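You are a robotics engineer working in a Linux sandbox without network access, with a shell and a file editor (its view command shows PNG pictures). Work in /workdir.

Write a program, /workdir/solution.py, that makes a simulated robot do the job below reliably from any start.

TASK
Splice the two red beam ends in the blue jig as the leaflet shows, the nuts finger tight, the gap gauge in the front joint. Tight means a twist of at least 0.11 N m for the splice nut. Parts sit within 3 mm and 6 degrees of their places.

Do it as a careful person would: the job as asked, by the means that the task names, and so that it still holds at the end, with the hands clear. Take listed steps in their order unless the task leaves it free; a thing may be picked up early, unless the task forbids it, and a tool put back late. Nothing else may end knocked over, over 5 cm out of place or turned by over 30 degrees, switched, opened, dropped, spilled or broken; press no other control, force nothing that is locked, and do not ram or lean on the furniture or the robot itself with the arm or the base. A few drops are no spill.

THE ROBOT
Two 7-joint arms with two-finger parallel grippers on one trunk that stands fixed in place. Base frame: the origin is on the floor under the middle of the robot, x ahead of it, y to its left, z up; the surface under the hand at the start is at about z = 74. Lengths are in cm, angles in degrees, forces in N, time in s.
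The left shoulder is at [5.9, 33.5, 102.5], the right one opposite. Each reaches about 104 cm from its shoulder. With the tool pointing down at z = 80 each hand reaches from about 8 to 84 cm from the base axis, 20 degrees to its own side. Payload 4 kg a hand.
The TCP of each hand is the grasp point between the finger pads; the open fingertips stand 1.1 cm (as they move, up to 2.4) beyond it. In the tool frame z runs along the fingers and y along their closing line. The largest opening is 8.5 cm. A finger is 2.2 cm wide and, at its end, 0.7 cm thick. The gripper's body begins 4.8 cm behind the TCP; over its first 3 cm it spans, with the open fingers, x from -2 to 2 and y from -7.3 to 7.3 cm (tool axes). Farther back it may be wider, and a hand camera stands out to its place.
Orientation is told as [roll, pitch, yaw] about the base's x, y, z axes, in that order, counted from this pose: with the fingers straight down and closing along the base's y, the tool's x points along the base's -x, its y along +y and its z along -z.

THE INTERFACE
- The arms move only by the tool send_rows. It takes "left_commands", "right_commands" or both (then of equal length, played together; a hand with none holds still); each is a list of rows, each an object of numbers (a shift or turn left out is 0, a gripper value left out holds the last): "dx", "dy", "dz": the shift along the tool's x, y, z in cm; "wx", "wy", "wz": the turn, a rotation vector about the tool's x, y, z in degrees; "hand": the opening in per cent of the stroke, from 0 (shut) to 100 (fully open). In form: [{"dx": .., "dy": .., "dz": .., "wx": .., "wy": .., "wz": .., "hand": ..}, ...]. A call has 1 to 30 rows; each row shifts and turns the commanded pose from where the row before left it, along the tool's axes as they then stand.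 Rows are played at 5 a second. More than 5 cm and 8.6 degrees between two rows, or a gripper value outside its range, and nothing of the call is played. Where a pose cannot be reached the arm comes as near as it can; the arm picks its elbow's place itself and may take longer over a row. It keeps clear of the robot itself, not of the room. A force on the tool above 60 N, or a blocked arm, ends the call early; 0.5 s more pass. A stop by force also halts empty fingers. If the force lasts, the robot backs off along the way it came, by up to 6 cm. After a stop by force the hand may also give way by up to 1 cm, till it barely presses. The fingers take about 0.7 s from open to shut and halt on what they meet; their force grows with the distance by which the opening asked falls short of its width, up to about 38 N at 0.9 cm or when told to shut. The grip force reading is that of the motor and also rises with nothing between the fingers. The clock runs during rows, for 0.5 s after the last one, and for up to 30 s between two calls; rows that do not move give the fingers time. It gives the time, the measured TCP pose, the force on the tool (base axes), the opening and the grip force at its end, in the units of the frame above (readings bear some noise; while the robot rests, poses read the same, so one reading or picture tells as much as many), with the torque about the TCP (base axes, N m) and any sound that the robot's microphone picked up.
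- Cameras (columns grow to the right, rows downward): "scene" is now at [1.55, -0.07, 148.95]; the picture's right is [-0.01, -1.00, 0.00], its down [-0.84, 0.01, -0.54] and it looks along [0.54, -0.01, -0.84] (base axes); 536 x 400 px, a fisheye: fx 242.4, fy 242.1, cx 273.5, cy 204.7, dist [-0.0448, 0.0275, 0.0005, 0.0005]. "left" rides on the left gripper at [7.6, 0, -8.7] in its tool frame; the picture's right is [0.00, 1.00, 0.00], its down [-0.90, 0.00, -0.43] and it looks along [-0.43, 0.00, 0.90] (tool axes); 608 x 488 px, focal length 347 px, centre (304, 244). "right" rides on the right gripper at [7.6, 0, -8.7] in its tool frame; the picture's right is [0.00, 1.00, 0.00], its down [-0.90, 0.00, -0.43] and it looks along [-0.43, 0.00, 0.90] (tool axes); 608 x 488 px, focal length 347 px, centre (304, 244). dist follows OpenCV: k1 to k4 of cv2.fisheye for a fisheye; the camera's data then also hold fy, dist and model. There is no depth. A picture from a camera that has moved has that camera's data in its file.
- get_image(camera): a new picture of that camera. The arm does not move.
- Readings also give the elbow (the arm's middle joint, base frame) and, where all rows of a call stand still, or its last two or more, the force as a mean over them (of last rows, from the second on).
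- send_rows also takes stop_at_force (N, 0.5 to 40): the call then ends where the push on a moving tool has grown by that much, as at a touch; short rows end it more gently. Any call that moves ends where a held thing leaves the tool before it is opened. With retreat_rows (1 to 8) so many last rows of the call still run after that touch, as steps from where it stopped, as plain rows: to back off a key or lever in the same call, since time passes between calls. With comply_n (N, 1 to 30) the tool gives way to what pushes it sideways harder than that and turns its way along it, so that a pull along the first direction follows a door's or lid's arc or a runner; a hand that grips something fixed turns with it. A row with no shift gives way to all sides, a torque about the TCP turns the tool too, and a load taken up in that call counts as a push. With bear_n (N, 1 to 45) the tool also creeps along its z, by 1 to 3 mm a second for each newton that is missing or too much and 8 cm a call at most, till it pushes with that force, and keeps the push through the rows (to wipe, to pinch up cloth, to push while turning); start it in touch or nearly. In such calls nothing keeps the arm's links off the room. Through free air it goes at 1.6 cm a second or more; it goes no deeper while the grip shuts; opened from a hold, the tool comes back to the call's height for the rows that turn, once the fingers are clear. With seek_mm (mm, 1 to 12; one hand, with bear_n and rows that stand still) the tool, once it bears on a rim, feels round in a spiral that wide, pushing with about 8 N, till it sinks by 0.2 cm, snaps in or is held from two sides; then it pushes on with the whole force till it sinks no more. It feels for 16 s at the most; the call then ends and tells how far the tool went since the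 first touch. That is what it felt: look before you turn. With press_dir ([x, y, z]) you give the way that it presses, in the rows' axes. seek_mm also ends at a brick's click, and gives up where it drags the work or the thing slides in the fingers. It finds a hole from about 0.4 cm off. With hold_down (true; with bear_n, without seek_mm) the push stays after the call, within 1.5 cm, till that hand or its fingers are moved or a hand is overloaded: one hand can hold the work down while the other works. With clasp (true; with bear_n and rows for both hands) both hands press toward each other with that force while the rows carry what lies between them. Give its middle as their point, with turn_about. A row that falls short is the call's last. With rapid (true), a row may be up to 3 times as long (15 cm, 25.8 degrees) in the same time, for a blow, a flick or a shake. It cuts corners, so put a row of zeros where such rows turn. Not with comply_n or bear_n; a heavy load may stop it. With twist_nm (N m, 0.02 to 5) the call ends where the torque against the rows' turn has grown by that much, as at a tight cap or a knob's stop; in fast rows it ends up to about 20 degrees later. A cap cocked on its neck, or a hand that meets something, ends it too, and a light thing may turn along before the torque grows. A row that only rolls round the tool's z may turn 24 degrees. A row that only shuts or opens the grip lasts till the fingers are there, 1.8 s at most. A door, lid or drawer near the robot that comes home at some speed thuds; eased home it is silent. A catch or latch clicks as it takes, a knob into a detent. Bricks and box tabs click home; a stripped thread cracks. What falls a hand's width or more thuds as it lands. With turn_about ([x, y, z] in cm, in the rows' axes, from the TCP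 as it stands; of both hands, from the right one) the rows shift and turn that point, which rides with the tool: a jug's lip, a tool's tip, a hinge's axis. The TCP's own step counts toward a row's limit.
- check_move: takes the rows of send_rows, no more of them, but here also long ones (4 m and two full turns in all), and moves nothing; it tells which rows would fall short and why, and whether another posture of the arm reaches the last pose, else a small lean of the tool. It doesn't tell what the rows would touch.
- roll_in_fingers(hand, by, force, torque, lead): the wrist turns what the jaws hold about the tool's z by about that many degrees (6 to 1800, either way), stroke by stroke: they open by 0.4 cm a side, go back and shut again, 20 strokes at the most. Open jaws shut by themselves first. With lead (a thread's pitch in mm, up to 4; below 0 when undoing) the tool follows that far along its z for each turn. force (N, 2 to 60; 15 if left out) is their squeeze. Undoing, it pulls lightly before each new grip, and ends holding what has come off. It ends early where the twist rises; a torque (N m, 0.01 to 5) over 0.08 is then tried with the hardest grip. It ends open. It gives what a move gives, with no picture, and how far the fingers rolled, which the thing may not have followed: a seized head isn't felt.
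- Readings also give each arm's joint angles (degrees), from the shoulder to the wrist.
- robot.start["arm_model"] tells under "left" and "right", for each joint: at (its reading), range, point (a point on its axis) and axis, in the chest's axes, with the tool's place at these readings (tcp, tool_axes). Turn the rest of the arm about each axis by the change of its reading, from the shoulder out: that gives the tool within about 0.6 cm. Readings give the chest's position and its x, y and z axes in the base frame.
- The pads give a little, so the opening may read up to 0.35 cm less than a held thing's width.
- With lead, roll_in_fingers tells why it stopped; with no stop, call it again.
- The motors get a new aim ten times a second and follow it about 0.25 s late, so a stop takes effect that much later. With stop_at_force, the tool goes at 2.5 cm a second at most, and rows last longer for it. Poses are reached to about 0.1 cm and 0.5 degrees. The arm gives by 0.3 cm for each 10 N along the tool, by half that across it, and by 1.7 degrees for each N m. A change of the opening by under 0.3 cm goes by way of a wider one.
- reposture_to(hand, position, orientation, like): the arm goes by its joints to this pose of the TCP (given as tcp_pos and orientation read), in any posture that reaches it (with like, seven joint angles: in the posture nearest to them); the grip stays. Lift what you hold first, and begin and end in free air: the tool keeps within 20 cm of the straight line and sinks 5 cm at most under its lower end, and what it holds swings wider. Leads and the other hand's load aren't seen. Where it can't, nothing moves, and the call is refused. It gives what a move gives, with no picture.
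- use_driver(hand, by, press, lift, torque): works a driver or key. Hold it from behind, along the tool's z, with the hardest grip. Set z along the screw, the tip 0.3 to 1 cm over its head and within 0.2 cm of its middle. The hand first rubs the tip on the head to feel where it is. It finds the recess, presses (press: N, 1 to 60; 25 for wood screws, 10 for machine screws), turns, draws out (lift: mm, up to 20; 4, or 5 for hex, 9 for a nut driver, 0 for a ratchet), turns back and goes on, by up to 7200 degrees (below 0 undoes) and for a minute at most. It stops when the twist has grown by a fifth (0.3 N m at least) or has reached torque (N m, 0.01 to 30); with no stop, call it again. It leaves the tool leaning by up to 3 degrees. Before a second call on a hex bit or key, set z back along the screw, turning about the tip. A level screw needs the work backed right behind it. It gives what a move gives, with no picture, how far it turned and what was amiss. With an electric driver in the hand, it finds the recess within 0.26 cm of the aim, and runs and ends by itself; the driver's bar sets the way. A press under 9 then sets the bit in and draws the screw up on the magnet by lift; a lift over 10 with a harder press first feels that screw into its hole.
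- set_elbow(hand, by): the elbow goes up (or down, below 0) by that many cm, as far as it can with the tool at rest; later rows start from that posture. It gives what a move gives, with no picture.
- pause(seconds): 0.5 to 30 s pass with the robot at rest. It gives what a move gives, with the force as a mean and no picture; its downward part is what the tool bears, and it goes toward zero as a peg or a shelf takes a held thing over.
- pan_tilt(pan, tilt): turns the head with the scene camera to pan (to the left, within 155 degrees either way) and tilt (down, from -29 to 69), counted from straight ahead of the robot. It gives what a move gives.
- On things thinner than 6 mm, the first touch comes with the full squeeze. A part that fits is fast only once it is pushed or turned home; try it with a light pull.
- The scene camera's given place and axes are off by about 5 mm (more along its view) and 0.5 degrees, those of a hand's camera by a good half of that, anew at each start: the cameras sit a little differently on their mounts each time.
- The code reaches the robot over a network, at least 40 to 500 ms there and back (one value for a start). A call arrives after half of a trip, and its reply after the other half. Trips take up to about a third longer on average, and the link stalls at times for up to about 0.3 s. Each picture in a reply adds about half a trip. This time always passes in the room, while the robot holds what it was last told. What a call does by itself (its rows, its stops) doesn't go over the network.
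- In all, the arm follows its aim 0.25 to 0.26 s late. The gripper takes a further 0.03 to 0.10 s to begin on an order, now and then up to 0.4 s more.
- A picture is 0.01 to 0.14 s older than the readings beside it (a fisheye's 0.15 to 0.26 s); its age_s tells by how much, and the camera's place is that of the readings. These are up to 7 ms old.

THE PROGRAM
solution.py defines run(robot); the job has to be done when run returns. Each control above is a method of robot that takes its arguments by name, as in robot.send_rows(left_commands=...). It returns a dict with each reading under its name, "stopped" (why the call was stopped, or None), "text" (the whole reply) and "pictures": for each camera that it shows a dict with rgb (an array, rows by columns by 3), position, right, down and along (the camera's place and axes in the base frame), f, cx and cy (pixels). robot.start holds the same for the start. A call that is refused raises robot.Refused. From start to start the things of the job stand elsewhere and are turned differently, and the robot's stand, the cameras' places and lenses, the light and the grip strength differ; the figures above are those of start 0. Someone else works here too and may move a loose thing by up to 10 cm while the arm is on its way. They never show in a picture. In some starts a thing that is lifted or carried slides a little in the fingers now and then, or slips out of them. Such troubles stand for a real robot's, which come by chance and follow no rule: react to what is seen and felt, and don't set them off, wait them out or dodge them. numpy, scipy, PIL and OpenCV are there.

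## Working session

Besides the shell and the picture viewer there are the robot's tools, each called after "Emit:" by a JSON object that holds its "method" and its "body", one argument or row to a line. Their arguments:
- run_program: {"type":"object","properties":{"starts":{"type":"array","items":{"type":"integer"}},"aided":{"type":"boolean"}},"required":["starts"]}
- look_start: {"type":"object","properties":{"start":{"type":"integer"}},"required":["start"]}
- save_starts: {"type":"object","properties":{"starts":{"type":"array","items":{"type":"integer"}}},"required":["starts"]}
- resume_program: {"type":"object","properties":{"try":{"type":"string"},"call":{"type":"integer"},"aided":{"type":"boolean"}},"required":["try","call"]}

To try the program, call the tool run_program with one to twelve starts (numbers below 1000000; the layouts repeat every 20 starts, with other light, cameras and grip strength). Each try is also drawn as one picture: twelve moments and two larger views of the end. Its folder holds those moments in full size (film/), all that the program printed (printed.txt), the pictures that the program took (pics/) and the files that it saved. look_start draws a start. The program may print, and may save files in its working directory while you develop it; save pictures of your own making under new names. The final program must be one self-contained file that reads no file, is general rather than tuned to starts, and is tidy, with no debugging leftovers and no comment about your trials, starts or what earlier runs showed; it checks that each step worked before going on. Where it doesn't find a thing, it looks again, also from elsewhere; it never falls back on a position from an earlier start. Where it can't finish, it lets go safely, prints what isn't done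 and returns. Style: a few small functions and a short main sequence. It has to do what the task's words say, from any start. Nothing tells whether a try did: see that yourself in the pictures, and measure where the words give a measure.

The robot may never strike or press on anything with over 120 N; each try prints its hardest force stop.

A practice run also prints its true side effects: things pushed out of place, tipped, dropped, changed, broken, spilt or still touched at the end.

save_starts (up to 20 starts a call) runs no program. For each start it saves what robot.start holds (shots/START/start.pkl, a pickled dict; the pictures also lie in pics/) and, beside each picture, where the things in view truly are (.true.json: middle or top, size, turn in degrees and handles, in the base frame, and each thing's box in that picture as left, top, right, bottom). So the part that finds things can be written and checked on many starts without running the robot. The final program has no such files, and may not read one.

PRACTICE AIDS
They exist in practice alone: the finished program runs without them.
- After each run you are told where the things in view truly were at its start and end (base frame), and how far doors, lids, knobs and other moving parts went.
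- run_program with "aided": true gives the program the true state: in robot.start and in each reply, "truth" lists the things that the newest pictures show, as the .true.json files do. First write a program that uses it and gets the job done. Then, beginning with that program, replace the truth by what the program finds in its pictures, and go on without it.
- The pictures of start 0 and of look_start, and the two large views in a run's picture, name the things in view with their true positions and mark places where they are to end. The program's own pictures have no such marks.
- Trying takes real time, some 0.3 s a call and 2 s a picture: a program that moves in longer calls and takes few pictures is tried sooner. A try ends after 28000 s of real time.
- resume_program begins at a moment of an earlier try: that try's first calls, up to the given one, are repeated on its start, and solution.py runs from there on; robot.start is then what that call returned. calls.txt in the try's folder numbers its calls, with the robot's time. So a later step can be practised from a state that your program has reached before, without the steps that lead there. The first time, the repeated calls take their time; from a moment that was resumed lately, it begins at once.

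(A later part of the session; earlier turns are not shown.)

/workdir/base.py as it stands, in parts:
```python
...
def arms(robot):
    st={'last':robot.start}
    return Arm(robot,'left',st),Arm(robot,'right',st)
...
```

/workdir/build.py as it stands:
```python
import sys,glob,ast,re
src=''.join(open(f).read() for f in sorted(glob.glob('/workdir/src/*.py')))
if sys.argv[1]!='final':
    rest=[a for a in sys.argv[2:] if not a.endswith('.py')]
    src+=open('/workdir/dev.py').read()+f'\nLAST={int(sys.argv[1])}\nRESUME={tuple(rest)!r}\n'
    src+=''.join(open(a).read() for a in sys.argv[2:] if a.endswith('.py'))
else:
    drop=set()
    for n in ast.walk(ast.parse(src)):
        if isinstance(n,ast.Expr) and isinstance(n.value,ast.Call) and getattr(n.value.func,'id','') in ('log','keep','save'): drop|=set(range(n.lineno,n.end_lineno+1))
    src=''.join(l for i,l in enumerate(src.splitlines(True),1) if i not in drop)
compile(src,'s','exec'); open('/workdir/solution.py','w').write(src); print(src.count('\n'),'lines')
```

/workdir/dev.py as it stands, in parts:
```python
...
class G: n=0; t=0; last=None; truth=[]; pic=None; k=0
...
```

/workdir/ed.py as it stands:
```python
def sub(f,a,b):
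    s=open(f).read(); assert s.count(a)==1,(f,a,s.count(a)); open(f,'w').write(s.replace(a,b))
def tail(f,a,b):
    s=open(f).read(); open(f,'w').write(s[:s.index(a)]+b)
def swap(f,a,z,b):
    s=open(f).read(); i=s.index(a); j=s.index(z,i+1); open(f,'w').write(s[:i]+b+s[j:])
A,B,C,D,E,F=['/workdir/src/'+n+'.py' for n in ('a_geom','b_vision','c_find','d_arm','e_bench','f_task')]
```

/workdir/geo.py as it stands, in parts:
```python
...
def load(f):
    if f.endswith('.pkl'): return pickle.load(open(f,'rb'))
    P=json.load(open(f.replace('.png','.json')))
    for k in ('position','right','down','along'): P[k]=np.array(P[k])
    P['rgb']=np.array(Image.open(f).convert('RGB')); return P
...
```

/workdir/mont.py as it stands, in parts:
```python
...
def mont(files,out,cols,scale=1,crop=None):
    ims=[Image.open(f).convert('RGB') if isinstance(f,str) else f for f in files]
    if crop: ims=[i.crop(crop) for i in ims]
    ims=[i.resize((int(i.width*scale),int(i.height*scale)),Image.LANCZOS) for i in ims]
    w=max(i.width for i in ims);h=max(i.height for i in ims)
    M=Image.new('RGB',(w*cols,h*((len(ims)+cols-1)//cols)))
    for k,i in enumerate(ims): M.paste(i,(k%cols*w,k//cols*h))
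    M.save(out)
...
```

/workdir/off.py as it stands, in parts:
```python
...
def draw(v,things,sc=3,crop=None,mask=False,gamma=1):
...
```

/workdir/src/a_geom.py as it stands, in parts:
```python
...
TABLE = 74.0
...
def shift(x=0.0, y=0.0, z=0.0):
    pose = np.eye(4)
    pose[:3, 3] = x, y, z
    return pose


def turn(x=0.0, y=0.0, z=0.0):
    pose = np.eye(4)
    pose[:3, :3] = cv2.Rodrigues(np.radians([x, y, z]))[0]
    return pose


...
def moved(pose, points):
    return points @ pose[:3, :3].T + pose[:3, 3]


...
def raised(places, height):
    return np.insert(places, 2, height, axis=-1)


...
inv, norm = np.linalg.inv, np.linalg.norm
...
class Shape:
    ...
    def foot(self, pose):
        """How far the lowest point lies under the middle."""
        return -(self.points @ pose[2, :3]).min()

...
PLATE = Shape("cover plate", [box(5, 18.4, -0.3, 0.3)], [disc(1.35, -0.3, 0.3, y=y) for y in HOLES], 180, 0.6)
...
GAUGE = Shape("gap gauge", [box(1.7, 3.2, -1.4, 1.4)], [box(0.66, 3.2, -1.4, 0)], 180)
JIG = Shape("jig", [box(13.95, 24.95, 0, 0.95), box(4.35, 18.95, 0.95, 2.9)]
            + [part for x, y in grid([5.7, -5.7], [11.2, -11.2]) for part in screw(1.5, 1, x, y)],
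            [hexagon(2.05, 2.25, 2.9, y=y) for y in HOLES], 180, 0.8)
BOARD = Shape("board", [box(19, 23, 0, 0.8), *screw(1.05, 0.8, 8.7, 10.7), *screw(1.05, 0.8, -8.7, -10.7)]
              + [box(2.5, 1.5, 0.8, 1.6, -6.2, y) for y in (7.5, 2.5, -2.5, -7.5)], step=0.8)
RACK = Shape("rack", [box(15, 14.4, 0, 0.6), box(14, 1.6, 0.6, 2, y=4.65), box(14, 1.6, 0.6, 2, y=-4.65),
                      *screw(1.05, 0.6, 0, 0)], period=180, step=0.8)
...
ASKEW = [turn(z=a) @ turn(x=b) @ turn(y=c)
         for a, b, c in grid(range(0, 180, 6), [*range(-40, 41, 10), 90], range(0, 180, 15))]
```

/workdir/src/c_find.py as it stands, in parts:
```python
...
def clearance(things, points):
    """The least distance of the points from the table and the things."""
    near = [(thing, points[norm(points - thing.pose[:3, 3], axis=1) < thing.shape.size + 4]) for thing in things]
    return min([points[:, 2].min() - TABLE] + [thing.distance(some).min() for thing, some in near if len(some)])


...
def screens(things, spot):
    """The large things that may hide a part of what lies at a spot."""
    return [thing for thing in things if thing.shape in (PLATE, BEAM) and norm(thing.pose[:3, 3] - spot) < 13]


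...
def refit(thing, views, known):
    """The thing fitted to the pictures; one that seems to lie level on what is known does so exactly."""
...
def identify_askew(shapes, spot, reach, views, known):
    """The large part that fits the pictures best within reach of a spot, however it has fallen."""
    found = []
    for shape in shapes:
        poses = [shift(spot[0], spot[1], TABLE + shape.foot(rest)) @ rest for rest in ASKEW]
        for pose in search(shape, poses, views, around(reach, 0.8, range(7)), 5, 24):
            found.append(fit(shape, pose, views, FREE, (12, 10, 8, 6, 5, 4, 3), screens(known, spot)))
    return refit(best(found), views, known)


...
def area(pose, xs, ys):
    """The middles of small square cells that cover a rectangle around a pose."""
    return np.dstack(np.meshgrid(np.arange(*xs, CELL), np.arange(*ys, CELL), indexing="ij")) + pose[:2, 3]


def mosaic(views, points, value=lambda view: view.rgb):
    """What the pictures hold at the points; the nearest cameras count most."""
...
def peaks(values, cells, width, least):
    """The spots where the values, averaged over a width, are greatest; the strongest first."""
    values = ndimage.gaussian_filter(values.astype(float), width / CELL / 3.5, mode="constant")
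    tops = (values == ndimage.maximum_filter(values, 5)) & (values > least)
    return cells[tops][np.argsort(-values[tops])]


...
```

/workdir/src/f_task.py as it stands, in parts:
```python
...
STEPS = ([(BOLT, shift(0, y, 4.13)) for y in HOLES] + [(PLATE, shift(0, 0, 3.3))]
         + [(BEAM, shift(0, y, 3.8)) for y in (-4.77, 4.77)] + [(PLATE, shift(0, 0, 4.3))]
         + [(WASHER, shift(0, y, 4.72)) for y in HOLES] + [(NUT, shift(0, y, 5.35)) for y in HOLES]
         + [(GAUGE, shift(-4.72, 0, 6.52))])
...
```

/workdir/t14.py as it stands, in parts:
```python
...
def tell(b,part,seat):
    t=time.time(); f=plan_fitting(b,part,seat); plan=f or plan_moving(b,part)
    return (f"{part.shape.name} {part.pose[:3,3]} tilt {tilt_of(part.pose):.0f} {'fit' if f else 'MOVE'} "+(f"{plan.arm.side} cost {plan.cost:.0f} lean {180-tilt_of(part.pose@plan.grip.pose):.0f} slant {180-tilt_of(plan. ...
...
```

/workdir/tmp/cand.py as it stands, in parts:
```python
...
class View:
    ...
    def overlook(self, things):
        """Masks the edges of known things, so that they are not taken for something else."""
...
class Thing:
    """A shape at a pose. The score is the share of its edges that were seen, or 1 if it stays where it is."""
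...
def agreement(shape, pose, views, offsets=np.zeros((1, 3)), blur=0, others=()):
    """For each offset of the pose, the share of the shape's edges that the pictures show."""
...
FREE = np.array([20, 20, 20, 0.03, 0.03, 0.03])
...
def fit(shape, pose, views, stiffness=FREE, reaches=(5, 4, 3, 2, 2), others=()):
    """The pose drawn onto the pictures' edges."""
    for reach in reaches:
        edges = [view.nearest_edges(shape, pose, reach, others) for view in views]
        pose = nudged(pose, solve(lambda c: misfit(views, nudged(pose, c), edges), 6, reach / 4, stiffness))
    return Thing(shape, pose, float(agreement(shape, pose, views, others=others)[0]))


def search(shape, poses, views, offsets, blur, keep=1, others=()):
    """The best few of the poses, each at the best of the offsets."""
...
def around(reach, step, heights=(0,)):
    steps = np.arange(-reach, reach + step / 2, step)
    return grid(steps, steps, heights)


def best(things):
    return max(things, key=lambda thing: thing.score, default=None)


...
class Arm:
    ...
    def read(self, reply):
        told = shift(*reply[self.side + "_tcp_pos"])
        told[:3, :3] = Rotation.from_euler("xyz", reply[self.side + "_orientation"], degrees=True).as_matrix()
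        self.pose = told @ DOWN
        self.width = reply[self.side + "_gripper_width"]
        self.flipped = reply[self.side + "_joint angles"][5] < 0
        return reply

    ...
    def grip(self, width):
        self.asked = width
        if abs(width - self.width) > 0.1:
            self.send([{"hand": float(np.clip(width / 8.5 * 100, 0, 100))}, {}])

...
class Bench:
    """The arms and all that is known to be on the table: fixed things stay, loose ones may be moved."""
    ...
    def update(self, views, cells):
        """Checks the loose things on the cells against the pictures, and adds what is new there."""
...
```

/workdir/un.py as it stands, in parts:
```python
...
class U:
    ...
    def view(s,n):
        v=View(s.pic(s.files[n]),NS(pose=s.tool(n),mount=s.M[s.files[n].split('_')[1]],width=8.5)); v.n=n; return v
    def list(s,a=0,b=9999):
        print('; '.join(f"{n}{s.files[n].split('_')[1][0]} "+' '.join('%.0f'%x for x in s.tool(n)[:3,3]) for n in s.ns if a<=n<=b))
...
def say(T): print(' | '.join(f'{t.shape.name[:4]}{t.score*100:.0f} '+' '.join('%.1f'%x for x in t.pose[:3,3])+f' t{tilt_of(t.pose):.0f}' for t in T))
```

View /workdir/tmp/a.png

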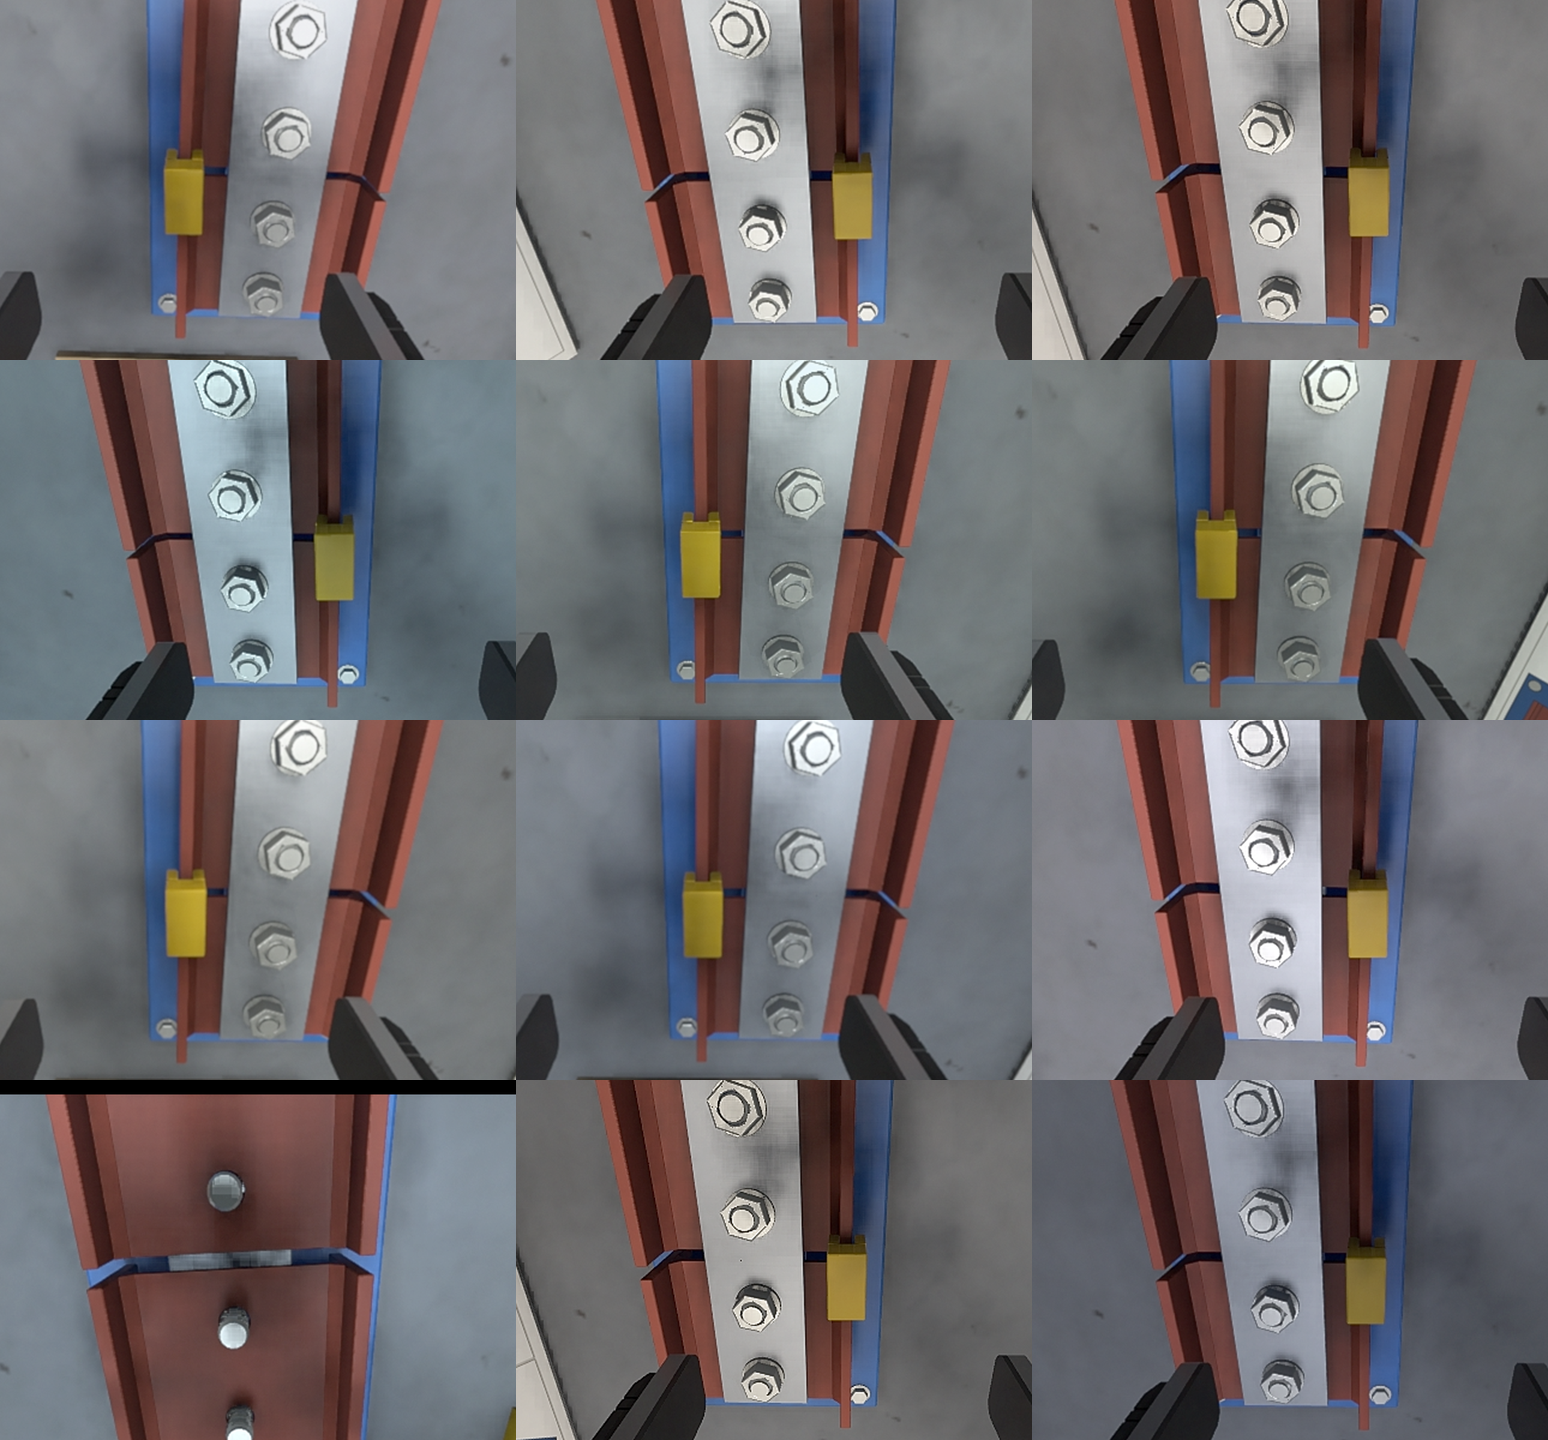

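```bash
cd /workdir && export OMP_NUM_THREADS=1 OPENBLAS_NUM_THREADS=1; timeout 300 python - <<'E'
from un import *
u=U('029_108'); u.list(775,1200)
mont([draw(u.view(n),[],1,gamma=.8).resize((500,400),Image.LANCZOS) for n in (396,438,478,532,645,660,663,666,672)],'tmp/a.png',3)
E
cat > inj6.py <<'E'

_save=save
def save(b):
    _save(b)
    if time.time()-G.t0>700: raise StopIteration
def withdraw(b): pass
E
python build.py 8 inj6.py
```

```text
778l 28 28 87; 781l 28 28 87; 784l 29 28 88; 787l 38 6 90; 790l 38 19 90; 793l 38 32 90; 796l 38 45 90; 799l 57 45 90; 802l 57 32 90; 805l 57 19 90; 808l 57 6 90; 814r 38 -6 90; 817r 38 -19 90; 820r 38 -32 90; 823r 38 -45 90; 826r 57 -45 90; 829r 57 -32 90; 832r 57 -19 90; 835r 57 -6 90
1429 lines
```

View /workdir/tmp/a.png

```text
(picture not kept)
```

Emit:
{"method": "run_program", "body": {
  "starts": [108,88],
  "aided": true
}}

```text
start 108: the program ran to its end; ended at 729 s after 453 calls; force stops 0; side effects: none; picture: runs/030_start108/film.png
truly, at the start (base frame, cm): splice bolt middle [51.9, -17.1, 76.7], turned -21.0 degrees; splice washer middle [38.7, -21.0, 75.7], turned -90.0 degrees; splice bolt middle [31.5, -29.6, 74.8], turned -100.0 degrees; splice washer middle [38.7, -26.0, 75.7], turned -90.0 degrees; splice bolt middle [39.0, -4.8, 74.8], turned -85.0 degrees; splice washer middle [49.5, -36.1, 74.9], turned -113.0 degrees; splice bolt middle [50.6, -22.9, 76.7], turned -52.0 degrees; splice washer middle [49.1, -28.3, 74.9], turned -89.0 degrees; cover plate middle [34.0, 27.0, 76.3], turned -90.0 degrees; beam end middle [69.9, 36.3, 76.7], turned -82.0 degrees; cover plate middle [43.0, 27.0, 76.3], turned -90.0 degrees; beam end middle [54.6, 21.6, 76.7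], turned -73.0 degrees; gap gauge middle [32.7, 13.2, 75.4], turned -92.0 degrees; splice nut middle [45.5, -21.5, 75.3], turned -109.0 degrees; splice nut middle [43.0, -26.7, 75.3], turned 128.0 degrees; splice nut middle [45.0, -31.9, 75.3], turned -78.0 degrees
truly, at the end (base frame, cm): splice bolt middle [50.0, 2.4, 78.1], turned -33.0 degrees; splice bolt middle [50.0, -2.5, 78.1], turned -90.0 degrees; splice bolt middle [50.0, -7.1, 78.1], turned -150.0 degrees; splice bolt middle [50.0, 7.0, 78.1], turned -32.0 degrees; cover plate middle [50.0, -0.1, 77.3], turned -90.0 degrees; beam end middle [50.0, 4.7, 77.8], turned 90.0 degrees; cover plate middle [43.0, 27.0, 76.3], turned -90.0 degrees; beam end middle [50.0, -4.8, 77.8], turned -90.0 degrees; gap gauge middle [32.7, 13.2, 75.4], turned -92.0 degrees; leaflet middle [80.5, -0.3, 87.3], turned -98.0 degrees

start 88: the program ran to its end; ended at 734 s after 428 calls; force stops 0; side effects: none; picture: runs/030_start88/film.png
truly, at the start (base frame, cm): splice bolt middle [51.9, -17.1, 76.7], turned -21.0 degrees; splice washer middle [38.7, -21.0, 75.7], turned -90.0 degrees; splice bolt middle [31.5, -29.6, 74.8], turned -100.0 degrees; splice washer middle [38.7, -26.0, 75.7], turned -90.0 degrees; splice bolt middle [39.0, -4.8, 74.8], turned -85.0 degrees; splice washer middle [49.5, -36.1, 74.9], turned -113.0 degrees; splice bolt middle [50.6, -22.9, 76.7], turned -52.0 degrees; splice washer middle [49.1, -28.3, 74.9], turned -89.0 degrees; cover plate middle [34.0, 27.0, 76.3], turned -90.0 degrees; beam end middle [69.9, 36.3, 76.7], turned -82.0 degrees; cover plate middle [43.0, 27.0, 76.3], turned -90.0 degrees; beam end middle [54.6, 21.6, 76.7], turned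 -73.0 degrees; gap gauge middle [32.7, 13.2, 75.4], turned -92.0 degrees; splice nut middle [45.5, -21.5, 75.3], turned -109.0 degrees; splice nut middle [43.0, -26.7, 75.3], turned 128.0 degrees; splice nut middle [45.0, -31.9, 75.3], turned -78.0 degrees
truly, at the end (base frame, cm): splice washer middle [38.7, -21.0, 75.7], turned -90.0 degrees; splice bolt middle [36.5, -3.0, 75.9], turned 44.0 degrees; splice washer middle [38.7, -26.0, 75.7], turned -90.0 degrees; cover plate middle [34.0, 27.0, 76.3], turned -90.0 degrees; beam end middle [69.9, 36.3, 76.7], turned -82.0 degrees; cover plate middle [43.0, 27.0, 76.3], turned -90.0 degrees; beam end middle [54.6, 21.6, 76.7], turned -73.0 degrees; gap gauge middle [32.7, 13.2, 75.4], turned -92.0 degrees; splice nut middle [45.5, -21.5, 75.3], turned -109.0 degrees; splice nut middle [43.0, -26.7, 75.3], turned 128.0 degrees; leaflet middle [80.5, -0.3, 87.3], turned -98.0 degrees
Mishap: the bolt does not sit right.
Mishap: the bolt slipped out of the fingers.
```

```bash
cd /workdir && cp old/final_C.py solution.py; for s in 108 88; do awk '/FOUND/{p=/cover/} p' runs/030_start$s/log.txt | cut -c1-190; echo; done
```

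```text
[345 564s] FOUND cover plate [34.   26.99 76.3 ] -0.14 0.00 0.65 fit ('left', -39, 0, 0, 5.0, 6.2)
[348 567s] last look [0. 0.] 0.65
[355 577s] down [ 0.05 -0.07  0.03]
[356 579s] gripped 5.00 [-0.7, 0.2, 1.2]
[360 586s]    truth-believed [-0.02  0.01  0.  ] yaw 0.01 tilt 0
[360 586s] in hand 5.00 kept [-0.01  0.01  0.05] 0.54 slid [-0.01  0.01  0.05] [-0. -0.  0.] 0.54
[366 599s] touch [-0.07 -0.04 -0.03] [-0.3, -0.2, -2.0]
[376 609s] placed cover plate [-0.09 -0.03 -0.02] [ 0. -0. -0.] 0.56
[376 609s]    truth-believed [-0.1  -0.09  0.  ] yaw 0.15 tilt 0
[376 609s] === STATE 5 cpu 72 wall 622
```

```bash
cd /workdir && export OMP_NUM_THREADS=1 OPENBLAS_NUM_THREADS=1; grep "FOUND\|TROUBLE\|placed\|touch\|STATE" runs/030_start88/log.txt | cut -c1-150; cat > t39.py <<'E'
from un import *
u=U('029_108'); spot=np.array([49,9.1,78.6])
fixed=[Thing(JIG,u.jig),Thing(RACK,shift(38.5,27,74)),Thing(BOARD,shift(44.9,-28.5,74))]+[Thing(s,u.jig@p) for s,p in STEPS[:7]]
V=[u.view(n) for n in (660,663,666)]
poses=[shift(*spot)@turn(z=26)@turn(x=b)@turn(y=c) for b in range(-40,0,5) for c in range(-30,31,10)]
true=best(fit(PLATE,p,V,FREE,(12,10,8,6,5,4,3)) for p in search(PLATE,poses,V,around(.3,.3),3,6))
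say([true]); print(Rotation.from_matrix(true.pose[:3,:3]).as_euler('ZXY',degrees=True)); say([refit(true,V,fixed)])
if __name__=='__main__':
    cells=area(shift(48,6),(-12,12),(-12,12))
    for v in V: v.overlook(fixed)
    say([refit(true,V,fixed)])
    m=mosaic(V, raised(cells, TABLE + 2.3), clutter)[..., 0]; P=peaks(m,cells,14,.01); print(P)
    for p in P[:2]:
        t0=time.time(); say([identify_askew([PLATE],np.r_[p,75.5],5.6,V,fixed)]); print(time.time()-t0)
E
timeout 500 python t39.py
```

```text
[93 118s] === STATE 0 cpu 54 wall 170
[104 164s] FOUND bolt [ 50.61 -22.85  76.68] 37.67 0.00 0.44 fit ('right', -43, 0, 0, 1.2, 2.8)
[123 199s] touch [ 0.02 -0.04 -0.04] [0.5, 0.3, 1.0]
[133 211s] placed bolt [ 0.03 -0.02 -0.16] [-0. -0.  1.] 0.44
[133 211s] === STATE 1 cpu 58 wall 261
[142 223s] FOUND bolt [ 51.92 -17.07  76.68] 13.35 0.00 0.41 fit ('right', -42, 0, 0, 1.2, 2.8)
[160 257s] touch [ 0.02 -0.08  1.1 ] [0.7, 1.2, 1.6]
[170 273s] touch [-0.01  0.05  0.06] [-0.1, -0.1, -0.2]
[180 284s] placed bolt [ 0.12  0.05 -0.5 ] [2. 3. 1.] 0.11
[180 284s] TROUBLE the bolt does not sit right [50.05  2.45 87.13]
[196 308s] placed bolt [-0.03  0.13 -0.1 ] [-0.  0.  1.] 0.08
[196 308s] placed bolt [ 0.02  0.01 -0.09] [-1.  1.  1.] 0.46
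[196 308s] === STATE 1 cpu 65 wall 360
[205 320s] FOUND bolt [50.32  0.65 77.52] -75.89 89.09 0.62 MOVE ('right', -15, 48, 41, 1.1, 2.7)
[223 368s] === STATE 1 cpu 75 wall 417
[233 381s] FOUND bolt [36.53  3.   75.88] 26.64 0.00 0.42 fit ('right', -43, 0, 0, 1.2, 2.8)
[252 414s] touch [-0.02 -0.02 -0.05] [-0.9, 1.1, 0.6]
[262 425s] placed bolt [ 0.   -0.04 -0.11] [-0.  0. -0.] 0.42
[262 425s] === STATE 2 cpu 79 wall 466
[271 439s] FOUND bolt [39.03 -4.82 74.68] 90.24 97.13 0.45 MOVE ('right', -8, 48, 49, 1.1, 2.7)
[291 486s] === STATE 2 cpu 88 wall 520
[303 514s] FOUND bolt [36.58  0.01 75.88] 61.18 0.00 0.41 fit ('right', -43, 0, 0, 1.2, 2.8)
[322 545s] touch [-0.01 -0.01 -0.05] [0.0, 0.2, 1.0]
[332 556s] placed bolt [ 0.01 -0.02 -0.06] [-0.  0.  1.] 0.44
[332 556s] === STATE 3 cpu 90 wall 577
[341 568s] FOUND bolt [ 31.52 -29.6   74.78] 74.58 96.45 0.46 MOVE ('left', 20, 0, 96, 1.1, 2.7)
[353 596s] TROUBLE the bolt slipped out of the fingers [ 31.01 -29.6   81.66]
[366 616s] === STATE 3 cpu 98 wall 629
[375 633s] FOUND bolt [ 31.02 -28.08  74.76] 88.07 96.15 0.47 MOVE ('left', 21, 0, 96, 1.1, 2.7)
[397 677s] === STATE 3 cpu 101 wall 678
[407 691s] FOUND bolt [36.5  -0.07 74.81] 166.06 97.29 0.41 MOVE ('left', -13, 48, 49, 1.1, 2.7)
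[428 734s] === STATE 3 cpu 109 wall 734
cove53 49.1 9.1 78.6 t27
[ 26.07 -26.4    7.98]
cove53 49.1 9.1 78.6 t27
cove56 49.1 9.1 78.6 t27
[[44.8 12.4]
 [52.   3.2]]
cove22 47.5 8.3 76.1 t73
85.78226017951965
cove29 45.8 -1.4 79.8 t67
86.47642469406128
```

```bash
cd /workdir && export OMP_NUM_THREADS=1 OPENBLAS_NUM_THREADS=1; grep -l "askew\|ASKEW" t*.py; cat > t40.py <<'E'
from t39 import *
for v in V: v.overlook(fixed)
blur=float(sys.argv[1]); spot=np.array([44.8,12.4,75.5]); offs=around(5.6,.8,range(7)); out=[]
for rest in ASKEW:
    pose=shift(spot[0], spot[1], TABLE + PLATE.foot(rest)) @ rest
    sc=agreement(PLATE,pose,V,offs,blur); out.append((sc.max(),shift(*offs[sc.argmax()])@pose))
out.sort(key=lambda i:-i[0]); pickle.dump(out,open(f'tmp/askew{blur}.pkl','wb'))
for k,(s,p) in enumerate(out[:1500]):
    near=norm((p-true.pose)[:3,3])<2 and abs(p[:3,1]@true.pose[:3,1])>.985 and abs(p[:3,2]@true.pose[:3,2])>.95
    if k<10 or near: print(blur,k,'%.3f'%s,p[:3,3],Rotation.from_matrix(p[:3,:3]).as_euler('ZXY',degrees=True).round(),'clear %.1f'%clearance(fixed,moved(p,PLATE.points)),near,'%.2f'%fit(PLATE,p,V,FREE,(12,10,8,6,5,4,3),screens(fixed,spot)).score)
E
(timeout 400 python t40.py 8 > tmp/r0.txt 2>&1 &); timeout 400 python t40.py 5 2>&1 | tail -n +4; sleep 5; tail -n +4 tmp/r0.txt
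```

```text
t39.py
5.0 0 0.175 [40.   14.8  81.27] [ 60. -40.  45.] clear 0.0 False 0.10
5.0 1 0.166 [40.8  17.2  78.91] [ 72. -20.  45.] clear -0.2 False 0.22
5.0 2 0.153 [40.   14.8  81.27] [114.  40.  45.] clear 0.0 False 0.05
5.0 3 0.151 [39.2  14.8  80.95] [ 48. -40.  30.] clear -0.2 False 0.13
5.0 4 0.151 [40.   14.8  81.27] [ 48. -40.  45.] clear -0.3 False 0.19
5.0 5 0.150 [40.   15.6  80.17] [ 66. -30.  45.] clear -0.2 False 0.11
5.0 6 0.150 [43.2  16.4  79.22] [ 78. -20.  60.] clear 0.0 False 0.13
5.0 7 0.149 [39.2  16.4  79.22] [ 66. -20.  60.] clear -0.3 False 0.14
5.0 8 0.145 [39.2  15.6  80.17] [126.  30.  45.] clear -0.3 False 0.18
5.0 9 0.143 [41.6  18.   76.32] [90.  0. 60.] clear 0.0 False 0.03
5.0 116 0.106 [48.8   9.2  78.86] [ 24. -30.  -0.] clear -0.0 True 0.56
5.0 190 0.094 [48.8   9.2  78.95] [ 30. -20.  15.] clear -0.1 True 0.56
5.0 221 0.090 [49.6   9.2  77.43] [ 30. -20.   0.] clear -0.4 True 0.56
5.0 223 0.089 [48.8   9.2  79.34] [ 24. -30.  15.] clear 0.0 True 0.56
5.0 279 0.083 [48.8   9.2  79.34] [ 30. -30.  15.] clear 0.0 True 0.56
5.0 352 0.077 [48.8   9.2  77.43] [ 24. -20.  -0.] clear -0.3 True 0.56
5.0 364 0.076 [48.8   9.2  77.95] [ 24. -20.  15.] clear -0.2 True 0.56
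5.0 370 0.076 [48.8   9.2  78.86] [ 30. -30.  -0.] clear -0.0 True 0.56
5.0 584 0.066 [48.8   9.2  78.86] [ 18. -30.  -0.] clear -0.1 True 0.56
5.0 817 0.058 [48.8   9.2  77.43] [ 18. -20.   0.] clear -0.4 True 0.22
5.0 819 0.058 [48.    9.2  79.34] [ 18. -30.  15.] clear -0.1 True 0.21
5.0 1180 0.048 [48.8   9.2  77.95] [ 18. -20.  15.] clear -0.4 True 0.30
5.0 1324 0.045 [48.8   9.2  78.86] [ 36. -30.   0.] clear -0.1 True 0.08
8.0 0 0.152 [40.   14.8  81.27] [ 60. -40.  45.] clear 0.0 False 0.10
8.0 1 0.151 [40.8  17.2  78.91] [ 72. -20.  45.] clear -0.2 False 0.22
8.0 2 0.147 [39.2  17.2  77.83] [ 78. -10.  60.] clear -0.3 False 0.09
8.0 3 0.145 [41.6  18.   76.32] [90.  0. 60.] clear 0.0 False 0.03
8.0 4 0.144 [43.2  16.4  79.22] [ 78. -20.  60.] clear 0.0 False 0.13
8.0 5 0.144 [40.   14.8  81.27] [ 48. -40.  45.] clear -0.3 False 0.19
8.0 6 0.139 [40.   14.   80.95] [ 48. -40.  30.] clear -0.1 False 0.17
8.0 7 0.139 [42.4  15.6  80.17] [ 72. -30.  45.] clear 0.0 False 0.11
8.0 8 0.139 [42.4  17.2  77.83] [ 84. -10.  60.] clear 0.0 False 0.10
8.0 9 0.139 [40.   15.6  80.17] [ 66. -30.  45.] clear -0.2 False 0.11
8.0 255 0.080 [48.8   9.2  78.86] [ 24. -30.  -0.] clear -0.0 True 0.56
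8.0 348 0.072 [48.8   9.2  79.34] [ 24. -30.  15.] clear 0.0 True 0.56
8.0 353 0.072 [48.8   9.2  78.95] [ 30. -20.  15.] clear -0.1 True 0.56
8.0 359 0.071 [48.8   9.2  79.34] [ 30. -30.  15.] clear 0.0 True 0.56
8.0 376 0.070 [48.8   9.2  78.43] [ 30. -20.   0.] clear -0.3 True 0.56
8.0 417 0.068 [48.8   9.2  78.86] [ 30. -30.  -0.] clear -0.0 True 0.56
8.0 455 0.065 [48.8   9.2  77.95] [ 24. -20.  15.] clear -0.2 True 0.56
8.0 470 0.065 [48.8   9.2  77.43] [ 24. -20.  -0.] clear -0.3 True 0.56
8.0 694 0.057 [48.8   9.2  78.86] [ 18. -30.  -0.] clear -0.1 True 0.56
8.0 912 0.050 [48.8   9.2  77.43] [ 18. -20.   0.] clear -0.4 True 0.22
8.0 922 0.050 [48.    9.2  79.34] [ 18. -30.  15.] clear -0.1 True 0.21
8.0 1050 0.046 [48.    9.2  77.95] [ 18. -20.  15.] clear -0.1 True 0.05
8.0 1303 0.041 [48.8   9.2  78.86] [ 36. -30.   0.] clear -0.1 True 0.08
```

```bash
cd /workdir && export OMP_NUM_THREADS=1 OPENBLAS_NUM_THREADS=1; python - <<'E'
from ed import *
sub(C,'around(reach, 0.8, range(7)), 5, 24):','around(reach, 0.8, range(7)), 5, 300):')
E
cat > t41.py <<'E'
from t39 import *
b=Bench(NS(Refused=KeyError,start=pickle.load(open('shots/8/start.pkl','rb')))); b.jig=u.jig; b.fixed=fixed; b.arm=b.arms[0]; b.wanted=Thing(PLATE,u.jig@STEPS[7][1])
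b.loose=[Thing(GAUGE,shift(33.7,11.1,75.4),.6)]; t0=time.time()
b.update(V,area(shift(48,6),(-12,12),(-12,12))); say(b.loose); print(time.time()-t0)
part=best(t for t in b.loose if t.shape is PLATE)
for k in range(3):
    s,f,plan=tell(b,part,b.wanted); print(s); b.gripped.append(part.pose@plan.grip.pose)
E
(timeout 500 python t41.py > tmp/r0.txt 2>&1 &); python - <<'E'
import glob,re
import numpy as np
for f in sorted(glob.glob('/workdir/runs/0*/log.txt')):
    for b in open(f).read().split('FOUND ')[1:]:
        m=re.search(r'in hand (\S+) kept \[([^\]]*)\] (\S+) slid \[([^\]]*)\] \[([^\]]*)\] (\S+)',b)
        if m and not b.startswith('washer'):
            d=np.array(m[4].split(),float)
            if np.linalg.norm(d)>.22 and float(m[6])>.35: print(f[14:-8],b[:10],d,m[5],m[6],'fit' if ' fit ' in b[:90] else 'MOVE')
E
for i in $(seq 50); do pgrep -f t41.py >/dev/null || break; sleep 10; done; cat tmp/r0.txt
```

```text
015_start20 beam end [ [ 0.  -0.   0.3] -1.  0. -0. 0.53 fit
015_start20 nut [46.56 [0.02 0.   0.4 ]  0. -4.  1. 0.43 fit
015_start20 gap gauge  [ 0.01 -0.01  0.3 ]  0. -4.  1. 0.41 fit
015_start21 beam end [ [-0.06  0.01  0.22] -1. -0. -0. 0.54 fit
015_start23 bolt [41.5 [-0.11  0.01  0.29]  0. -8.  1. 0.45 MOVE
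015_start23 beam end [ [-0.01 -0.01  0.34]  2. -0. -0. 0.50 fit
015_start23 beam end [ [ 0.   -0.    0.28]  2. -0. -0. 0.52 fit
015_start24 bolt [ 38. [0.1  0.   0.41] -0. 12.  1. 0.39 MOVE
015_start32 beam end [ [-0.04 -0.    0.25]  0. -0.  0. 0.52 fit
015_start32 beam end [ [-0.02 -0.01  0.3 ]  1.  0. -0. 0.49 fit
015_start36 beam end [ [-0.04  0.01  0.23]  1.  0. -0. 0.53 fit
015_start36 beam end [ [-0.    0.    0.35]  2. -0. -0. 0.52 fit
015_start36 beam end [ [-0.01  0.    0.23]  2. -0. -0. 0.53 fit
015_start36 beam end [ [-0.03 -0.    0.29]  2. -0. -0. 0.53 fit
015_start36 beam end [ [-0.06  0.01  0.38] -1. -0.  0. 0.52 fit
015_start36 beam end [ [0.01 0.   0.22]  1.  0. -0. 0.53 fit
015_start36 beam end [ [-0.03  0.01  0.22] -0. -0.  0. 0.53 fit
015_start36 beam end [ [-0.04  0.01  0.22] -1. -0.  0. 0.53 fit
015_start36 beam end [ [-0.02  0.01  0.33] -1. -0.  0. 0.52 fit
015_start36 beam end [ [-0.04  0.01  0.32] -1. -0.  0. 0.48 fit
015_start37 beam end [ [-0.04  0.01  0.4 ] -1.  0.  0. 0.50 fit
015_start39 bolt [ 58. [0.12 0.02 1.5 ]  0. -4.  1. 0.40 fit
016_start10 beam end [ [-0.01  0.    0.25]  0. -0.  0. 0.51 fit
016_start28 bolt [39.0 [0.08 0.02 0.6 ] -0. 12.  0. 0.41 MOVE
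016_start28 beam end [ [-0.02  0.    0.38] -2.  2.  0. 0.49 fit
016_start36 beam end [ [-0.02  0.01  0.33] -0.  0.  0. 0.53 fit
016_start36 beam end [ [-0.04  0.01  0.35] -1.  0.  0. 0.49 fit
016_start5 beam end [ [-0.08  0.    0.51] -1. -1. -0. 0.40 fit
016_start5 beam end [ [0.04 0.01 0.3 ]  1. -0.  0. 0.50 fit
016_start6 beam end [ [-0.03  0.01  0.31] -2. -0.  0. 0.52 fit
016_start6 beam end [ [0.06 0.01 0.27] -2.  2.  0. 0.54 fit
016_start6 beam end [ [-0.08 -0.01  0.27]  0. -1. -0. 0.42 fit
017_start11 gap gauge  [-0.1  -0.01  0.44]  0. 20. -0. 0.59 MOVE
017_start18 beam end [ [-0.    0.01  0.26] 1. 0. 0. 0.53 fit
017_start36 beam end [ [-0.04 -0.    0.3 ] -1.  0.  0. 0.53 fit
017_start6 beam end [ [-0.    0.01  0.27] -2. -0.  0. 0.50 fit
017_start6 beam end [ [-0.04  0.01  0.28] -2. -0. -0. 0.50 fit
017_start9 beam end [ [-0.1   0.01  0.29] -0.  0.  0. 0.63 MOVE
019_start22 beam end [ [-0.03 -0.01  0.33]  1. -0. -0. 0.51 fit
019_start22 beam end [ [-0.04  0.    0.27] -1.  0.  0. 0.51 fit
019_start29 beam end [ [-0.02  0.01  0.24] -0. -0.  0. 0.54 fit
019_start31 gap gauge  [-0.03 -0.04  0.6 ] -0.  0. -0. 0.43 fit
019_start38 beam end [ [-0.04  0.01  0.33] -1. -0.  0. 0.49 fit
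019_start38 beam end [ [-0.02  0.01  0.43] -1.  0.  0. 0.50 fit
019_start5 beam end [ [-0.02  0.    0.39] -2. -0.  0. 0.50 fit
019_start56 beam end [ [-0.04 -0.01  0.35]  1. -0. -0. 0.47 fit
020_start20 beam end [ [-0.02 -0.01  0.22]  0. -0. -0. 0.53 fit
020_start20 beam end [ [-0.09  0.    1.55] -2. -0.  0. 0.44 fit
020_start20 nut [46.52 [0.  0.  0.5]  0.  0. -1. 0.52 fit
020_start22 beam end [ [-0.02  0.    0.39] -1. -0.  0. 0.48 fit
020_start29 beam end [ [-0.02 -0.    0.23] -1. -0. -0. 0.55 fit
020_start35 nut [ 60.2 [ 0.01 -0.03 -0.3 ] -0. -4. -0. 0.45 fit
cove53 49.1 9.1 78.6 t27
[ 26.07 -26.4    7.98]
cove53 49.1 9.1 78.6 t27
gap 60 33.7 11.1 75.4 t0 | cove56 49.1 9.1 78.6 t27
94.51227259635925
cover plate [49.07  9.1  78.62] tilt 27 MOVE left cost -13 lean 27 slant 0 yaw 112 w 5.0/6.2 at [ 5.   -0.    1.85] rest 0 22s
cover plate [49.07  9.1  78.62] tilt 27 MOVE left cost -12 lean 27 slant 0 yaw -68 w 5.0/6.2 at [-5.    0.    1.85] rest 0 22s
cover plate [49.07  9.1  78.62] tilt 27 MOVE left cost -10 lean 27 slant 0 yaw 112 w 5.0/6.2 at [ 3.   -0.    1.85] rest 0 22s
```

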